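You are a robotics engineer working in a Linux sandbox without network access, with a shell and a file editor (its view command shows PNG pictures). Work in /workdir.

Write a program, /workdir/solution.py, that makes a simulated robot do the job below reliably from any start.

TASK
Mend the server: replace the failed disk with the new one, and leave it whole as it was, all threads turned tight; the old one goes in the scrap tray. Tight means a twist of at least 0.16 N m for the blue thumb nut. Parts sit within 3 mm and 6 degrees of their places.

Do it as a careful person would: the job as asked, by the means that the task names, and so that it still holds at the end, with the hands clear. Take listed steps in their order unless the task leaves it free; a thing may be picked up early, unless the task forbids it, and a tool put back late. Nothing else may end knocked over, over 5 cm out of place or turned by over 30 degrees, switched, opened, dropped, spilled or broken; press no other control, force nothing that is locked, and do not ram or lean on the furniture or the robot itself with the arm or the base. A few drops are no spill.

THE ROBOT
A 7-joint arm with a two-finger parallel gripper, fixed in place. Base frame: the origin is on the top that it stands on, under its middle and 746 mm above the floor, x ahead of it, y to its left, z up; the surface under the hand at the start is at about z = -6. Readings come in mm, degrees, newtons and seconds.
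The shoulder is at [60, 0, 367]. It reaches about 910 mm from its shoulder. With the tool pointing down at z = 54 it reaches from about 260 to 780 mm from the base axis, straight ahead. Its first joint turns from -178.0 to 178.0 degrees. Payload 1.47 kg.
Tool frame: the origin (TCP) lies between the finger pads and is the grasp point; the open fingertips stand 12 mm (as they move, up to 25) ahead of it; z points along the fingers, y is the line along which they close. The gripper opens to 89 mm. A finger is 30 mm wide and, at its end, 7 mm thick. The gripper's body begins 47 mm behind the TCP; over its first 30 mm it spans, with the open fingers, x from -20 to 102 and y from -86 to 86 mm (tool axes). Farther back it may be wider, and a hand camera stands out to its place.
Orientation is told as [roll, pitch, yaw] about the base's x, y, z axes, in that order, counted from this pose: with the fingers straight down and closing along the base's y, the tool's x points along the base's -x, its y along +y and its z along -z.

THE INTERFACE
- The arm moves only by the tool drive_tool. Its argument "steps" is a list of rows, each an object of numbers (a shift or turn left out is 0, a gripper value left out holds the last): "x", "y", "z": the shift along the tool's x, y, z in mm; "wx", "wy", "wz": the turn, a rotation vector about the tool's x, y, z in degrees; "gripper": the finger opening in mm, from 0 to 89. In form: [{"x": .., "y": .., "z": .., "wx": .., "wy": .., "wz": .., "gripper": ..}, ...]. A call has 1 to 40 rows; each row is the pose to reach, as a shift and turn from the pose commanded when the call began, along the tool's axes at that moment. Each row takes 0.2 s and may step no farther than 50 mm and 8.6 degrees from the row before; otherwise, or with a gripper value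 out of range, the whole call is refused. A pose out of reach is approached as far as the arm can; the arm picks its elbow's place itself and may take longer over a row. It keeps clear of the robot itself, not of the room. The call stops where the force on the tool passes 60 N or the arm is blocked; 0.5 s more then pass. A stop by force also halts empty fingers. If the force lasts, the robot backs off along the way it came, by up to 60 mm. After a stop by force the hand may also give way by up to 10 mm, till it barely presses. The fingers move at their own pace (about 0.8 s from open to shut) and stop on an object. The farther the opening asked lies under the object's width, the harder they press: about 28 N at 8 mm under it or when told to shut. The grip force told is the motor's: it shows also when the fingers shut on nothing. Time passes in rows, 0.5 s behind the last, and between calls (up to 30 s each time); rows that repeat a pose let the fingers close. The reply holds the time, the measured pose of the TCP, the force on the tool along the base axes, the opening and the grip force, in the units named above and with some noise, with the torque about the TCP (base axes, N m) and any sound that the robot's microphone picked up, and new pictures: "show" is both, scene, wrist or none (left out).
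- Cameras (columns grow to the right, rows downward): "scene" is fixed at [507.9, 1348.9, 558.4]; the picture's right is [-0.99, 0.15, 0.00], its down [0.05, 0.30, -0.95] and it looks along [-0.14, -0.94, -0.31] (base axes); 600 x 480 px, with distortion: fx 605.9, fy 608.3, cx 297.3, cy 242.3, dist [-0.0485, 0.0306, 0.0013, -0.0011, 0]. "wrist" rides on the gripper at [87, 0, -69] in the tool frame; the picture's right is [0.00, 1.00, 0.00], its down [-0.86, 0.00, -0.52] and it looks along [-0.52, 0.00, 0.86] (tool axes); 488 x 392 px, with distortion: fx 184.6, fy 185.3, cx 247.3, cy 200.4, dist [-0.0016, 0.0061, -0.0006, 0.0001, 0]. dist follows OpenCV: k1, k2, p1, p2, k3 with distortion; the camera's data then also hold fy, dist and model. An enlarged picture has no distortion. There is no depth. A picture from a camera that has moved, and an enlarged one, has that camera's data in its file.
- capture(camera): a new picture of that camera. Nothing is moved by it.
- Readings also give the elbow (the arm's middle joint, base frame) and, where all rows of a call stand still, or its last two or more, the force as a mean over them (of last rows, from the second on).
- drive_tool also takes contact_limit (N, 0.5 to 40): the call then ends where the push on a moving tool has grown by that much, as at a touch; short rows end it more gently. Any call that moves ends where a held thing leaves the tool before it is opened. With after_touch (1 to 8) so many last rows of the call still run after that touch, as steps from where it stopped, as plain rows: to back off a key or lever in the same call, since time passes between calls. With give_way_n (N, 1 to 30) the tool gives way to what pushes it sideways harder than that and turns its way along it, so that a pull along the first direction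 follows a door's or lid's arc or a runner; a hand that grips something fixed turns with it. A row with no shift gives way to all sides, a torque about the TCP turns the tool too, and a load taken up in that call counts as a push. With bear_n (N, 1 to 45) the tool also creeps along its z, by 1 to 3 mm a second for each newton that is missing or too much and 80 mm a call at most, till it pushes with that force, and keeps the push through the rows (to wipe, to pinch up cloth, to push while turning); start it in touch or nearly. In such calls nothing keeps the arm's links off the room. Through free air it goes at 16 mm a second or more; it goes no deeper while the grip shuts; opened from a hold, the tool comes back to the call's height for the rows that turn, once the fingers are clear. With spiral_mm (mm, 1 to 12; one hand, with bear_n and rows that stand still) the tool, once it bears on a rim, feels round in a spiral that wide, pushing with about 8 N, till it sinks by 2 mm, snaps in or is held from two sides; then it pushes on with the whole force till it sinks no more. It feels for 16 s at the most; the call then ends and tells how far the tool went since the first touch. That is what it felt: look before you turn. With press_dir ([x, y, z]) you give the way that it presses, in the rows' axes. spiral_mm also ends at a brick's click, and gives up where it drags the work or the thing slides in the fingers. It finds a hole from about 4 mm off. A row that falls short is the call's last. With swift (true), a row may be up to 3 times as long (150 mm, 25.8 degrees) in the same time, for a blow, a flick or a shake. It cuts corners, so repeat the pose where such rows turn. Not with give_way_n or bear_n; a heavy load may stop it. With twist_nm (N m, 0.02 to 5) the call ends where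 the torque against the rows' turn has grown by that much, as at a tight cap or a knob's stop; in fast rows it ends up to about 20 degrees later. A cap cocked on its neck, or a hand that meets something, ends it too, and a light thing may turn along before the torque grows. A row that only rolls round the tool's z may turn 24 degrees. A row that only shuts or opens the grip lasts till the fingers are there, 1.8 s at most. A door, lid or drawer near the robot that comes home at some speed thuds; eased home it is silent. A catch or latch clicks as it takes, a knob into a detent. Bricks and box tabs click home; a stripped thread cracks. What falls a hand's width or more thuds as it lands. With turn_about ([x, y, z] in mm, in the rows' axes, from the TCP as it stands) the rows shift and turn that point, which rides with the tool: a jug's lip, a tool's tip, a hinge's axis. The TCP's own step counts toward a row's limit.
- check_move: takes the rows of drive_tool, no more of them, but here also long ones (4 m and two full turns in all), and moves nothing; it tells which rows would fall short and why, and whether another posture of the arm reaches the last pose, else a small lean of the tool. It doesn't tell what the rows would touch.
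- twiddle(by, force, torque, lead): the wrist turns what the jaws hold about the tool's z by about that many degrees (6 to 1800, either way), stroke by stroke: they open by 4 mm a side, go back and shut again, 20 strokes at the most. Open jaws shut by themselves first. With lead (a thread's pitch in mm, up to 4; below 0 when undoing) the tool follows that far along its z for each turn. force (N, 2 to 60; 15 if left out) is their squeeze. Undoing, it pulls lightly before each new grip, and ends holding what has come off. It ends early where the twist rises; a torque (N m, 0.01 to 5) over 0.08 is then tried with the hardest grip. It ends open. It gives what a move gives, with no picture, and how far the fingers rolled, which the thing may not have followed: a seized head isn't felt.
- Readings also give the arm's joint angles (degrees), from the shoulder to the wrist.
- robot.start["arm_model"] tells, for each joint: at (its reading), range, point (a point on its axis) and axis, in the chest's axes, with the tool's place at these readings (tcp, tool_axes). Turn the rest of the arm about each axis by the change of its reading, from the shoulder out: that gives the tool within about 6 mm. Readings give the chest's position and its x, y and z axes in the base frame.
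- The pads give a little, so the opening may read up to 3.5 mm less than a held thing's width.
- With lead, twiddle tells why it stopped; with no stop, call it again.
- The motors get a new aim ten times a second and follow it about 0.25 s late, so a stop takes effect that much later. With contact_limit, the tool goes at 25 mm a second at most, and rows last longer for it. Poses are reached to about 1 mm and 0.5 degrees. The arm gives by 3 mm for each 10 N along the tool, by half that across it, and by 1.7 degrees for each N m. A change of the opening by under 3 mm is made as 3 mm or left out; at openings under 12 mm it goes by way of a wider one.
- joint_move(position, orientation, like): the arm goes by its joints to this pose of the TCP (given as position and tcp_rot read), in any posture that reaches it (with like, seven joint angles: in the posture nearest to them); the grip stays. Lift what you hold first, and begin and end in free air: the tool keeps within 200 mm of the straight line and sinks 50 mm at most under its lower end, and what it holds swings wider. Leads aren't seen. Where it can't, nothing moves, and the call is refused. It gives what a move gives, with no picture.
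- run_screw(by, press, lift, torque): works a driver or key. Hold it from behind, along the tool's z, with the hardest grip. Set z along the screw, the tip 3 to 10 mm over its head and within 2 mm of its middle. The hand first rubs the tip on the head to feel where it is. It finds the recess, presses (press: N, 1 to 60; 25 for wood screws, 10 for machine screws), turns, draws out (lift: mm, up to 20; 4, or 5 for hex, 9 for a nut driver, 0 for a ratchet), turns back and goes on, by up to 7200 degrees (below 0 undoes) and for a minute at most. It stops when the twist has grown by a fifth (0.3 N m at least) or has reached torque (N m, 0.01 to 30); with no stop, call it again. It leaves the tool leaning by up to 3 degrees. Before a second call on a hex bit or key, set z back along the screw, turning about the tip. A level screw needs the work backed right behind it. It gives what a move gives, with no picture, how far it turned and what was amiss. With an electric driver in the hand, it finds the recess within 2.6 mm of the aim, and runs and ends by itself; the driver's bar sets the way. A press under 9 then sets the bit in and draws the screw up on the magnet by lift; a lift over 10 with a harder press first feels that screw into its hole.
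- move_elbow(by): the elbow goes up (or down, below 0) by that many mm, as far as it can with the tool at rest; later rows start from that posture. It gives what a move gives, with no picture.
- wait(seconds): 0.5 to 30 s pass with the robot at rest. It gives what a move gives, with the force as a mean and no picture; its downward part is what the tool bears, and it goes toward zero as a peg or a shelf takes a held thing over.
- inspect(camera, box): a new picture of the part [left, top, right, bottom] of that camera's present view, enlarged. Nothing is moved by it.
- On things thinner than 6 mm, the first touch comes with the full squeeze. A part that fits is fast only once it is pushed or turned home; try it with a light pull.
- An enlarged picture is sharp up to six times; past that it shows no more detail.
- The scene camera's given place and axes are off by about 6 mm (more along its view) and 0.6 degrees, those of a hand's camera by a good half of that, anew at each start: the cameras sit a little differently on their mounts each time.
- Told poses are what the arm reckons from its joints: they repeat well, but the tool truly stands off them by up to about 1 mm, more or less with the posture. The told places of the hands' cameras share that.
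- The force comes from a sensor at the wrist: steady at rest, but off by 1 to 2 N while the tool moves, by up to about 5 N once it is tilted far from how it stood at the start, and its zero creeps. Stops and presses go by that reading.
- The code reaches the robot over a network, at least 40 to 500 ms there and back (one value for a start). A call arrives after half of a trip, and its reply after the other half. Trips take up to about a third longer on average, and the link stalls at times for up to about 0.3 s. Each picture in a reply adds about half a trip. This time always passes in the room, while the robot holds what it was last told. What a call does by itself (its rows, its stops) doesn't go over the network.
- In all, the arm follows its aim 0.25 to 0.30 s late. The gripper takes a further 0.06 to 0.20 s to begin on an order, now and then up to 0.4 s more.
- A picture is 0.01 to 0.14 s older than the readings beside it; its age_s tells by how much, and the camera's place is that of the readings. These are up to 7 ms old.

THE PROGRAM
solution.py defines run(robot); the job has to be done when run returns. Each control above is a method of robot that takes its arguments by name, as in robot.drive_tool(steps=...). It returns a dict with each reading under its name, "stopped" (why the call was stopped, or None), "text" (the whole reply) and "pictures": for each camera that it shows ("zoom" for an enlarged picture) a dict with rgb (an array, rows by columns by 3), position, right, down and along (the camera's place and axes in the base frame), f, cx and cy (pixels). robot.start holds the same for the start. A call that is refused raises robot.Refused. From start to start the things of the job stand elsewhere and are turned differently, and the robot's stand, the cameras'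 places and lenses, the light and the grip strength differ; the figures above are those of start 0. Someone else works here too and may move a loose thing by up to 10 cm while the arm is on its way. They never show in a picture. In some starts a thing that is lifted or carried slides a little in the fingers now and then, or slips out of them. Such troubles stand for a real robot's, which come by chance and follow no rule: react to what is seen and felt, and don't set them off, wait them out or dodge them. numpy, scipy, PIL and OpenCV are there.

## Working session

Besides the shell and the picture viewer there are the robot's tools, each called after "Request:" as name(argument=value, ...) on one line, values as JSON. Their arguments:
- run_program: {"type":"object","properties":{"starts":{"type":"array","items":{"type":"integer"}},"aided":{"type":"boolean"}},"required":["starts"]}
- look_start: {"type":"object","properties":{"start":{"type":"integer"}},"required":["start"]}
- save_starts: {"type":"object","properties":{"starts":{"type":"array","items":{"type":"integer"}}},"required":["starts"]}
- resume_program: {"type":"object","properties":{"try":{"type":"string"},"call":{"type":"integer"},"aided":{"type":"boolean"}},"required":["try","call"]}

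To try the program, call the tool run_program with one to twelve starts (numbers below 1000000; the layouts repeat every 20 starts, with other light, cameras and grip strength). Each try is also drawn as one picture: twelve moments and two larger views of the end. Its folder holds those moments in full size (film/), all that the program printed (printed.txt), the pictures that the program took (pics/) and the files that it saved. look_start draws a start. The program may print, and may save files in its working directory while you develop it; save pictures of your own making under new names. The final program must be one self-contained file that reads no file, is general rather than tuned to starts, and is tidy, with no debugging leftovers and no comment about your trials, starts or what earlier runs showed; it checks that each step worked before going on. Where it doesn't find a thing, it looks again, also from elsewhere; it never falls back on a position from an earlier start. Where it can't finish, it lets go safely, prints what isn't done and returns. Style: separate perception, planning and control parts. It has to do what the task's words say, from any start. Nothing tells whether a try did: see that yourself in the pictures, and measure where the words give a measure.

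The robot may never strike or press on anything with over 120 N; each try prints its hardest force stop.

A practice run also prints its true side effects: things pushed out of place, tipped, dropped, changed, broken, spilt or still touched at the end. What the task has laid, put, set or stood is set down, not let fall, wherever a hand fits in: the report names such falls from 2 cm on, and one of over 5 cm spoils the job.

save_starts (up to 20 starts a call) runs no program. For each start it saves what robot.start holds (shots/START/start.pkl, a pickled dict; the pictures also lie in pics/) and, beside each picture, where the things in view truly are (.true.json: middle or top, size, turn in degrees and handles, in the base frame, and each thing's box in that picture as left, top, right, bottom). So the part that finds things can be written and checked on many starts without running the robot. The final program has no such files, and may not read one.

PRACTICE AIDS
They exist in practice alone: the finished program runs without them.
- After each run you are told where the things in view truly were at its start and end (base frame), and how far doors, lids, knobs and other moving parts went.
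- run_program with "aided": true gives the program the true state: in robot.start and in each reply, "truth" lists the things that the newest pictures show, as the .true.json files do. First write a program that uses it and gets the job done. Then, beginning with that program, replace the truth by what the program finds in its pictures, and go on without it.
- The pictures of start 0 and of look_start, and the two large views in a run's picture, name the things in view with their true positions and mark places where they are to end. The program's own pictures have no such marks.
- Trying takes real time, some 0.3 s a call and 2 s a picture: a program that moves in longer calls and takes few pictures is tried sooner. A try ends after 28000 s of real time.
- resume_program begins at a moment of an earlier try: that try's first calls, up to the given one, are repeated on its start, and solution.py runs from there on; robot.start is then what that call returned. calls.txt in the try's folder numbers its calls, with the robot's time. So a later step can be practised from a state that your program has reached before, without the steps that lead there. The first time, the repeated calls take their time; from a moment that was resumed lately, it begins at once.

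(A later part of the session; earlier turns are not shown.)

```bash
        part.place, self.hold = fit.pose, inverse(tool) @ fit.pose

    def pick_up(self, part, limit=10):
        if self.held is not part:
            self.reach_for(part)
            self.grasp(part)
            self.lift(limit)

    def tool_for(self, place):
        """The tool's pose that brings the held part to a place."""
        return place @ inverse(self.hold)

    def let_go(self):
        """Open the fingers and draw them up, clear of the part."""
        part, self.held = self.held, None
        part.place = self.arm.tool @ self.hold
        self.arm.open(part.grip.opening)
        self.arm.feel(self.arm.aim @ pose(z=-25), 8)
        self.arm.move(self.arm.aim @ pose(z=-35))

    def park(self):
        """Set the held part down on a free piece of the mat."""
        part = self.held
        others = [thing for thing in self.things() if thing is not part]
        camera = outward(self.server.place)
        part.place = pose(rz=camera - heading(self.arm.tool)) @ part.place
        spot = parking_place(part, self.mat.place, others, camera)
        self.travel(self.tool_for(raised(spot, 45)))
        self.check_hold()
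        if self.arm.feel(self.tool_for(raised(spot, 5)), 5):
            raise Trouble(f'something is in the way of the {part.name}')
        if not self.arm.feel(self.tool_for(raised(spot, -10)), 4, step=1.5):
            raise Trouble(f'the {part.name} did not meet the mat')
        self.let_go()
        part.place = upright(part.place)
        if not self.sight(part):
            self.find(part)

    def lower_into(self, seat, rest=0.0):
        """Lower the held part onto its studs or into its slot, till it rests this far over its seat."""
        part, arm = self.held, self.arm

        def height():
            return offset(seat, arm.tool @ self.hold)[2]

        clear = self.level() + STUD_TOP + 15 - seat[2, 3]
        self.travel(self.tool_for(seat @ pose(z=clear)))
        self.check_hold()
        arm.move(self.tool_for(seat @ pose(z=clear - 8)))
        for x, y in ((0, 0), (0, 0), (1.5, 0), (-1.5, 0), (0, 1.5), (0, -1.5), (3, 0), (-3, 0)):
            aim = seat @ pose(x, y)
            if arm.feel(self.tool_for(aim @ pose(z=part.entry + 4)), 6):
                raise Trouble(f'the {part.name} met something over its seat')
            arm.trim(0.3)
            if not arm.feel(self.tool_for(aim @ pose(z=max(part.entry - 8, rest + 1))), 4, step=1.2) \
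                    or height() < part.entry - 3:
                break
            arm.feel(arm.aim @ pose(z=-6), 8)
            self.check_hold()
        else:
            raise Trouble(f'the {part.name} does not find its guides')
        if height() > rest + 12:
            arm.feel(self.tool_for(seat @ pose(z=rest + 6)), 8, step=4)
        for limit in (5, 10):
            arm.feel(arm.aim @ pose(z=height() - rest + 5), limit, step=1.5)
            if height() < rest + 1.5:
                return
        raise Trouble(f'the {part.name} jams {height() - rest:.0f} mm short of its seat')

    def check_seated(self, part):
        """See that a part sits in its place."""
        if not self.sight(part, LOOSE):
            raise Trouble(f'the {part.name} is not to be seen in its place')
        miss = offset(self.seat_of(part), part.place)
        if np.linalg.norm(miss[:3]) > 2.5 or np.linalg.norm(miss[3:]) > 3:
            raise Trouble(f'the {part.name} does not sit in its place')
        part.mounted = True

    def take_off(self, part):
        self.pick_up(part)
        self.park()

    def put_back(self, part):
        self.find(self.server)
        self.pick_up(part)
        self.lower_into(self.seat_of(part))
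        self.let_go()
        self.check_seated(part)

    # ---- The thumb nuts ----

    def roll_back(self, nut, grip, angle):
        """Let go of a nut, roll back above the hood's handle, and come down to a new grip."""
        arm = self.arm
        rise = max(0.0, 38 - offset(self.seat_of(nut), arm.aim)[2])
        rows = [{'gripper': nut.grip.opening}, {'z': -rise}] + arm.roll_rows(angle, 24, depth=-rise)
        x, y, z = offset(arm.aim, grip)[:3].tolist()
        arm.send(rows + [{'x': x, 'y': y, 'z': -rise, 'wz': angle}, {'x': x, 'y': y, 'z': z, 'wz': angle}])
        arm.aim = grip
        arm.trim(0.7)

    def unscrew(self, nut):
        arm = self.arm
        first, last = stroke_ends(self.seat_of(nut), self.server.place)
        stroke = (last - first) / 360
        self.reach_for(nut, first)
        stud = nut.place @ pose(z=-offset(self.seat_of(nut), nut.place)[2])
        while nut.mounted:
            arm.send([{'gripper': 13}] + arm.roll_rows(first - last, 24, -PITCH * stroke))
            arm.check_width(nut.grip.width)
            self.turns[nut] += stroke
            nut.place = stud @ pose(z=PITCH * min(self.turns[nut], THREAD_TURNS))
            if self.turns[nut] > THREAD_TURNS + 0.2 and not arm.feel(arm.aim @ pose(z=-4), 3.5, step=0.5):
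                nut.place = nut.place @ pose(z=4)
                break
            if self.turns[nut] > 2 * THREAD_TURNS:
                self.turns[nut] = THREAD_TURNS
                raise Trouble(f'the {nut.name} does not come off')
            self.roll_back(nut, tool_over(nut.place, nut.grip.height, first), last - first)
        self.grasp(nut)
        self.lift()
        self.park()

    def find_stud(self, nut):
        """The nut's seat, measured on its stud."""
        self.find(self.server)
        shape, seat = stud_shape(), self.seat_of(nut)
        self.travel(tool_over(seat, 70, outward(seat)) @ pose(-25))
        view = self.view_of(shape, seat @ pose(z=-NUT_SEAT), 12)
        view.screens = []
        fit = locate(view, shape, seat @ pose(z=-NUT_SEAT), (2, 2, 0.05, 0.01, 0.01, 0.01), 3)
        if fit.support < 0.55:
            raise Trouble(f'the stud of the {nut.name} cannot be made out')
        return fit.pose @ pose(z=NUT_SEAT, rz=outward(seat) - heading(fit.pose))

    def screw_on(self, nut):
        arm = self.arm
        if not nut.mounted:
            stud = self.find_stud(nut)
            self.pick_up(nut)
            self.lower_into(stud, rest=PITCH * THREAD_TURNS)
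            self.let_go()
            nut.mounted, self.turns[nut] = True, THREAD_TURNS
            nut.seat = pose(*offset(self.server.place, stud)[:2], NUT_SEAT)
        stud = self.seat_of(nut)
        first, last = stroke_ends(stud, self.server.place)
        stroke = (last - first) / 360

        def grip():
            return tool_over(stud, nut.grip.height + PITCH * max(self.turns[nut], 0), last)

        nut.place = stud @ pose(z=PITCH * max(self.turns[nut], 0))
        self.travel(grip() @ pose(z=-45))
        if not self.sight(nut):
            raise Trouble(f'the {nut.name} is not on its stud')
        arm.move(grip() @ pose(z=-16))
        arm.trim()
        if arm.feel(grip(), 5, step=3):
            raise Trouble(f'the fingers met something on their way to the {nut.name}')
        while self.turns[nut] > -THREAD_TURNS:
            arm.shut(nut.grip.width)
            snug = arm.send(arm.roll_rows(last - first, 12, PITCH * stroke), twist_nm=0.12)
            self.turns[nut] -= (last - first - wrap(heading(arm.tool) - first - 120) - 120) / 360
            self.roll_back(nut, grip(), wrap(heading(arm.aim) - last + 120) - 120)
            if snug and self.tighten(nut):
                break
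            if snug:
                self.roll_back(nut, grip(), wrap(heading(arm.aim) - last + 120) - 120)
        else:
            raise Trouble(f'the {nut.name} does not get tight')
        arm.open(nut.grip.opening)
        arm.move(arm.aim @ pose(z=-45))
        nut.place = stud
        if not self.sight(nut, (0.3, 0.3, 3, 0.3, 0.3, 0.1), 2) or offset(stud, nut.place)[2] > 2:
            raise Trouble(f'the {nut.name} is not down on the hood')

    def tighten(self, nut):
        """Turn a snug nut on in small steps.  True once the twist measured is enough."""
        arm = self.arm
        idle = []
        for _ in range(3):
            arm.note(self.robot.wait(seconds=0.5))
            idle.append(arm.twist())
        arm.shut(nut.grip.width)
        enough = 0
        for _ in range(18):
            arm.send([{'wz': 1.5 if enough else 5}])
            enough = enough + 1 if arm.twist() - np.mean(idle) >= TIGHT else 0
            if enough == 2:
                return True
        return False

    # ---- The disks ----

    def find_failed_disk(self):
        self.find(self.server)
        slots = failed_slots(self.view_of(self.server.shape, self.server.place, 5), self.server.place)
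        if len(slots) != 1:
            raise Trouble(f'{len(slots)} disks are marked as failed')
        self.good = [Thing('good disk', disk_shape('grey'), seat=pose(x, 0, DISK_SEAT)) for x in SLOTS if x != slots[0]]
        self.old.seat = self.new.seat = pose(slots[0], 0, DISK_SEAT)
        self.old.mounted = True
        self.note_server(self.server.place)

    def scrap(self):
        """Pull the failed disk and lay it flat in the tray."""
        arm = self.arm
        self.find(self.tray)
        self.pick_up(self.old, limit=40)
        for last_tilt, side in product((8, 20, 30), (-1, 1) if np.hypot(*self.tray.place[:2, 3]) > 500 else (1, -1)):
            path = tipping_path(self.tray.place, self.hold, side, last_tilt)
            if arm.reaches([raised(path[0], 190), path[0], path[len(path) // 2], path[-1]]):
                break
        else:
            raise Trouble('the scrap tray is out of reach')
        self.travel(raised(path[0], 120))
        self.check_hold()
        if not self.sight(self.tray):
            raise Trouble('the scrap tray has been moved')
        path = tipping_path(self.tray.place, self.hold, side, last_tilt)
        arm.move(raised(path[0], 60), step=20)
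        if arm.feel(raised(path[0], 6), 5) or not arm.feel(raised(path[0], -10), 2.5, step=1.5):
            raise Trouble("the failed disk did not meet the tray's floor")
        if arm.follow(path[3:], contact_limit=18):
            raise Trouble('the failed disk does not lie back')
        self.held = None
        arm.open(76)
        arm.feel(raised(arm.aim, 40), 6)
        toward = pose(rz=heading(arm.tool) - heading(self.tray.place))
        self.old.place = self.tray.place @ toward @ pose(-side * DISK_HEIGHT / 2, 0, 7.5, ry=side * 90)
        self.find(self.tray)
        if not self.sight(self.old, LOOSE, 14):
            print('The failed disk was laid in the tray, but cannot be made out there.')

    def fit_new_disk(self):
        arm = self.arm
        self.find(self.server)
        self.pick_up(self.new)
        seat = self.seat_of(self.new)
        self.lower_into(seat, rest=1.4)
        arm.sounds.clear()
        idle = arm.push()
        for _ in range(14):
            if arm.sounds or arm.push() - idle > 44:
                break
            arm.send([{'z': 1.5}])
        arm.move(arm.tool)
        self.let_go()
        self.check_seated(self.new)

    # ---- The whole job ----

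    def free_hand(self):
        """Get the hand empty and into free air, dropping nothing."""
        arm, part = self.arm, self.held
        if part and abs(arm.opening - part.grip.width + 0.5) > 3.5:
            self.held = None
        arm.feel(arm.aim @ pose(z=-30), 10)
        if self.held and part not in (self.old, self.new):
            self.park()

    def attempt(self, step, *arguments):
        for tries_left in range(3, -1, -1):
            try:
                return step(*arguments)
            except (Trouble, self.robot.Refused) as trouble:
                print(f'Trouble: {trouble}.')
                self.free_hand()
                if not tries_left:
                    raise

    def steps(self):
        covers = [self.hood, self.fan, self.bar]
        return ([('find the server', self.find_server), ('look over the bench', self.survey)]
                + [(f'undo the {nut.name}', self.unscrew, nut) for nut in self.nuts]
                + [(f'take off the {part.name}', self.take_off, part) for part in covers]
                + [('find the failed disk', self.find_failed_disk), ('scrap the failed disk', self.scrap),
                   ('fit the new disk', self.fit_new_disk)]
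                + [(f'put back the {part.name}', self.put_back, part) for part in covers[::-1]]
                + [(f'tighten the {nut.name}', self.screw_on, nut) for nut in self.nuts[::-1]])


def run(robot):
    job = Job(robot)
    steps = job.steps()
    try:
        while steps:
            job.attempt(*steps[0][1:])
            steps.pop(0)
        job.arm.move(raised(job.arm.aim, 100))
    except (Trouble, robot.Refused):
        pass
    print('Not done: ' + '; '.join(step[0] for step in steps) + '.' if steps else 'The server is mended.')
E
cat > dev/debug.py <<'E'


# ---------------------------------------------------------------- dev only
import pickle as _pk, time as _tm, traceback as _tb
np.set_printoptions(suppress=True, precision=2, linewidth=200)
_G = dict(job=None, n=0, depth=0, rec=[])
def _log(*a):
    j=_G['job']; t=j.arm.reply['time_s'] if j else 0
    with open('log.txt','a') as f: print(f'{t:7.1f}',*a,file=f)
def _rel(p):
    j=_G['job']; c=j.server.place if j and j.server.place is not None else np.eye(4)
    q=inverse(c)@p; return np.r_[q[:3,3].round(1),wrap(heading(q)).round(1),lean(q).round(1)]
def _wrap(cls,name,after=None,before=None):
    f=getattr(cls,name)
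    def g(self,*a,**k):
        if before: before(self,*a,**k)
        try: r=f(self,*a,**k)
        except Exception as e:
            if after: after(self,repr(e),*a,**k)
            raise
        if after: after(self,r,*a,**k)
        return r
    setattr(cls,name,g)
def _sent(s,r,rows,**k):
    q=s.reply; _log('    send',len(rows),{a:round(float(b),1) for a,b in rows[-1].items() if abs(b)>.3},k or '','->',_rel(s.tool),'F',q['force'],'Tz',q['torque'][2],'g',q['grip_width'],'j7',q['joint angles'][6],(q['stopped'] or '')[:70],q.get('heard',''))
_wrap(Arm,'send',_sent)
_wrap(Job,'__init__',lambda s,r,*a:_G.update(job=s))
for _n in [n for n in vars(Job) if not n.startswith('_') and n not in('things','level','seat_of','note_server','view_of','camera_for','ceiling','tool_for','steps','attempt','travel','roll_back','vantage_points','landmark','parts','holds')]:
    _wrap(Job,_n,lambda s,r,*a,_n=_n,**k:_log(' !!',_n,r) if isinstance(r,str) else None,lambda s,*a,_n=_n,**k:_log(' >',_n,*[x.name for x in a if isinstance(x,Thing)]))
def _reach(self,path):
    t=self.robot.check_move(steps=self.rows(path)); _log('check',{k:v for k,v in t.items() if k!='truth'}); return _reach0(self,path)
_reach0=Arm.reaches; Arm.reaches=_reach
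def _enl(self,camera,box):
    r=self.robot.inspect(camera=camera,box=[int(e) for e in box]); p=r['pictures']['zoom']; _G['n']+=1; _G['truth']=r.get('truth')
    cv2.imwrite(f"v{_G['n']:03d}.png",p['rgb'][:,:,::-1]); p=dict(p); p['n']=_G['n']; return p
Cameras.enlarge=_enl
def _vi(s,r,picture,*a,**k): s.meta={a:b for a,b in picture.items() if a!='rgb'}
_wrap(View,'__init__',_vi)
def _name(shape):
    j=_G['job']
    for t in [j.server,j.mat,j.tray,j.hood,j.fan,j.bar,j.old,j.new]+j.nuts+j.good:
        if t.shape is shape: return t.name
    return 'hood' if shape.repeat else 'stud'
def _fitlog(fn):
    f=globals()[fn]
    def g(view,*a,**k):
        _G['depth']+=1; t=_tm.time()
        try: r=f(view,*a,**k)
        finally: _G['depth']-=1
        if not _G['depth']:
            nm=_name(a[0]) if isinstance(a[0],Shape) else 'hood'; rest=a[1:] if isinstance(a[0],Shape) else a
            _log('   ',fn,f"v{view.meta['n']:03d}",nm,'sup %.2f'%r.support,'at',_rel(r.pose),'d',offset(rest[0],r.pose),'%.1fs'%(_tm.time()-t))
            rec=dict(fn=fn,meta=view.meta,camera=view.camera,name=nm,args=rest,kw=k,pose=r.pose,support=r.support,server=_G['job'].server.place,held=getattr(_G['job'].held,'name',None),truth=_G.get('truth'),
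                screens=[(s.solids,p) for s,p in view.screens if s is not a[0]])
            with open('fits.pkl','ab') as o: _pk.dump(rec,o)
        return r
    globals()[fn]=g
for _n in ('refine','locate','locate_hood','locate_held','locate_among'):
    if _n in globals(): _fitlog(_n)
_cal=calibrate
def calibrate(*a):
    r=_cal(*a); _log('calibrate',offset(np.eye(4),r[0]),offset(np.eye(4),upright(r[1])),lean(r[1]),r[2]); return r
_run=run
def run(robot):
    try: _run(robot)
    except Exception: _log(_tb.format_exc()); print(_tb.format_exc()[-600:])
    _log('end'); print('t',_G['job'].arm.reply['time_s'])
E
cat > dev/build.sh <<'E'
#!/bin/bash
# build.sh [final] ; extra dev files may follow "dev"
cd /workdir
if [ "$1" = final ]; then cat src/*.py > solution.py; else cat src/*.py dev/debug.py "${@:2}" > solution.py; fi
python3 -c "import solution" && wc -l solution.py
E
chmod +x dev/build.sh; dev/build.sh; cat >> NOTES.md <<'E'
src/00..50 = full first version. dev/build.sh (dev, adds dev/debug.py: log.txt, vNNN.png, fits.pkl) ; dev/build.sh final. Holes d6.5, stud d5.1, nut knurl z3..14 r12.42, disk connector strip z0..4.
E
```

```text
1402 solution.py
```

Request:
run_program(starts=[2,4], aided=true)

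```text
start 2: the program ran to its end; ended at 562 s after 329 calls; force stops 0; side effects: none; picture: runs/016_start2/film.png
truly, at the start (base frame, mm): silver hood middle [501.0, -157.0, 130.0], turned -179.0 degrees; new disk middle [351.0, -139.0, 59.0], turned -179.0 degrees; blue thumb nut middle [559.0, -157.0, 162.0], turned 2.0 degrees; blue thumb nut middle [443.0, -158.0, 162.0], turned -99.0 degrees; scrap tray top [246.0, -150.0, 9.0], turned -179.0 degrees; server leaflet middle [565.0, -434.0, 132.0], turned -176.0 degrees; server case middle [501.0, -157.0, 85.0], turned -179.0 degrees; scrap tray middle [246.0, -150.0, 20.0], turned -179.0 degrees; small green work tray middle [501.0, -167.0, 16.0], turned -179.0 degrees
truly, at the end (base frame, mm): yellow clamp bar middle [502.0, -157.0, 132.0], turned -179.0 degrees; twin fan deck middle [348.0, -269.0, 12.0], turned -179.0 degrees; silver hood middle [672.0, -85.0, 45.0], turned -180.0 degrees; good disk middle [538.0, -157.0, 73.0], turned -179.0 degrees; good disk middle [514.0, -157.0, 73.0], turned -179.0 degrees; new disk middle [490.0, -158.0, 73.0], turned -179.0 degrees; good disk middle [466.0, -158.0, 73.0], turned -179.0 degrees; blue thumb nut middle [658.0, -232.0, 12.0], turned 166.0 degrees; failed disk middle [246.0, -160.0, 13.0], turned -109.0 degrees; scrap tray top [246.0, -151.0, 9.0], turned -179.0 degrees; scrap tray middle [246.0, -151.0, 20.0], turned -179.0 degrees; server case middle [502.0, -157.0, 85.0], turned -179.0 degrees; small green work tray middle [502.0, -168.0, 16.0], turned -179.0 degrees; server leaflet middle [565.0, -434.0, 132.0], turned -176.0 degrees
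Trouble: the scrap tray has been moved.
Trouble: the fan deck cannot be made out in the hand.
Not done: put back the fan deck; put back the hood; tighten the second thumb nut; tighten the first thumb nut.
t 561.7

start 4: the program ran to its end; ended at 315 s after 161 calls; force stops 0; side effects: nas fans is still touched; picture: runs/016_start4/film.png
truly, at the start (base frame, mm): silver hood middle [401.0, -303.0, 128.0], turned -59.0 degrees; new disk middle [462.0, -442.0, 57.0], turned -59.0 degrees; blue thumb nut middle [371.0, -254.0, 159.0], turned -59.0 degrees; blue thumb nut middle [431.0, -353.0, 159.0], turned -59.0 degrees; scrap tray top [525.0, -526.0, 7.0], turned -59.0 degrees; server case middle [401.0, -303.0, 83.0], turned -59.0 degrees; small green work tray middle [410.0, -298.0, 14.0], turned -59.0 degrees
truly, at the end (base frame, mm): yellow clamp bar middle [401.0, -304.0, 130.0], turned -58.0 degrees; twin fan deck middle [401.0, -304.0, 213.0], turned -58.0 degrees; silver hood middle [296.0, -108.0, 43.0], turned -58.0 degrees; good disk middle [382.0, -273.0, 71.0], turned -58.0 degrees; good disk middle [395.0, -294.0, 71.0], turned -58.0 degrees; new disk middle [462.0, -442.0, 57.0], turned -59.0 degrees; good disk middle [420.0, -335.0, 71.0], turned -58.0 degrees; blue thumb nut middle [435.0, -125.0, 10.0], turned -106.0 degrees; blue thumb nut middle [577.0, -360.0, 10.0], turned 49.0 degrees; failed disk middle [407.0, -314.0, 71.0], turned -58.0 degrees; scrap tray top [525.0, -526.0, 7.0], turned -59.0 degrees; server case middle [401.0, -304.0, 83.0], turned -58.0 degrees; small green work tray middle [410.0, -298.0, 14.0], turned -59.0 degrees; server leaflet middle [638.0, -137.0, 130.0], turned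 -53.0 degrees; scrap tray middle [525.0, -526.0, 18.0], turned -59.0 degrees
Trouble: there is no room on the mat for the fan deck.
Not done: take off the fan deck; take off the clamp bar; find the failed disk; scrap the failed disk; fit the new disk; put back the clamp bar; put back the fan deck; put back the hood; tighten the second thumb nut; tighten the first thumb nut.
t 314.7
```

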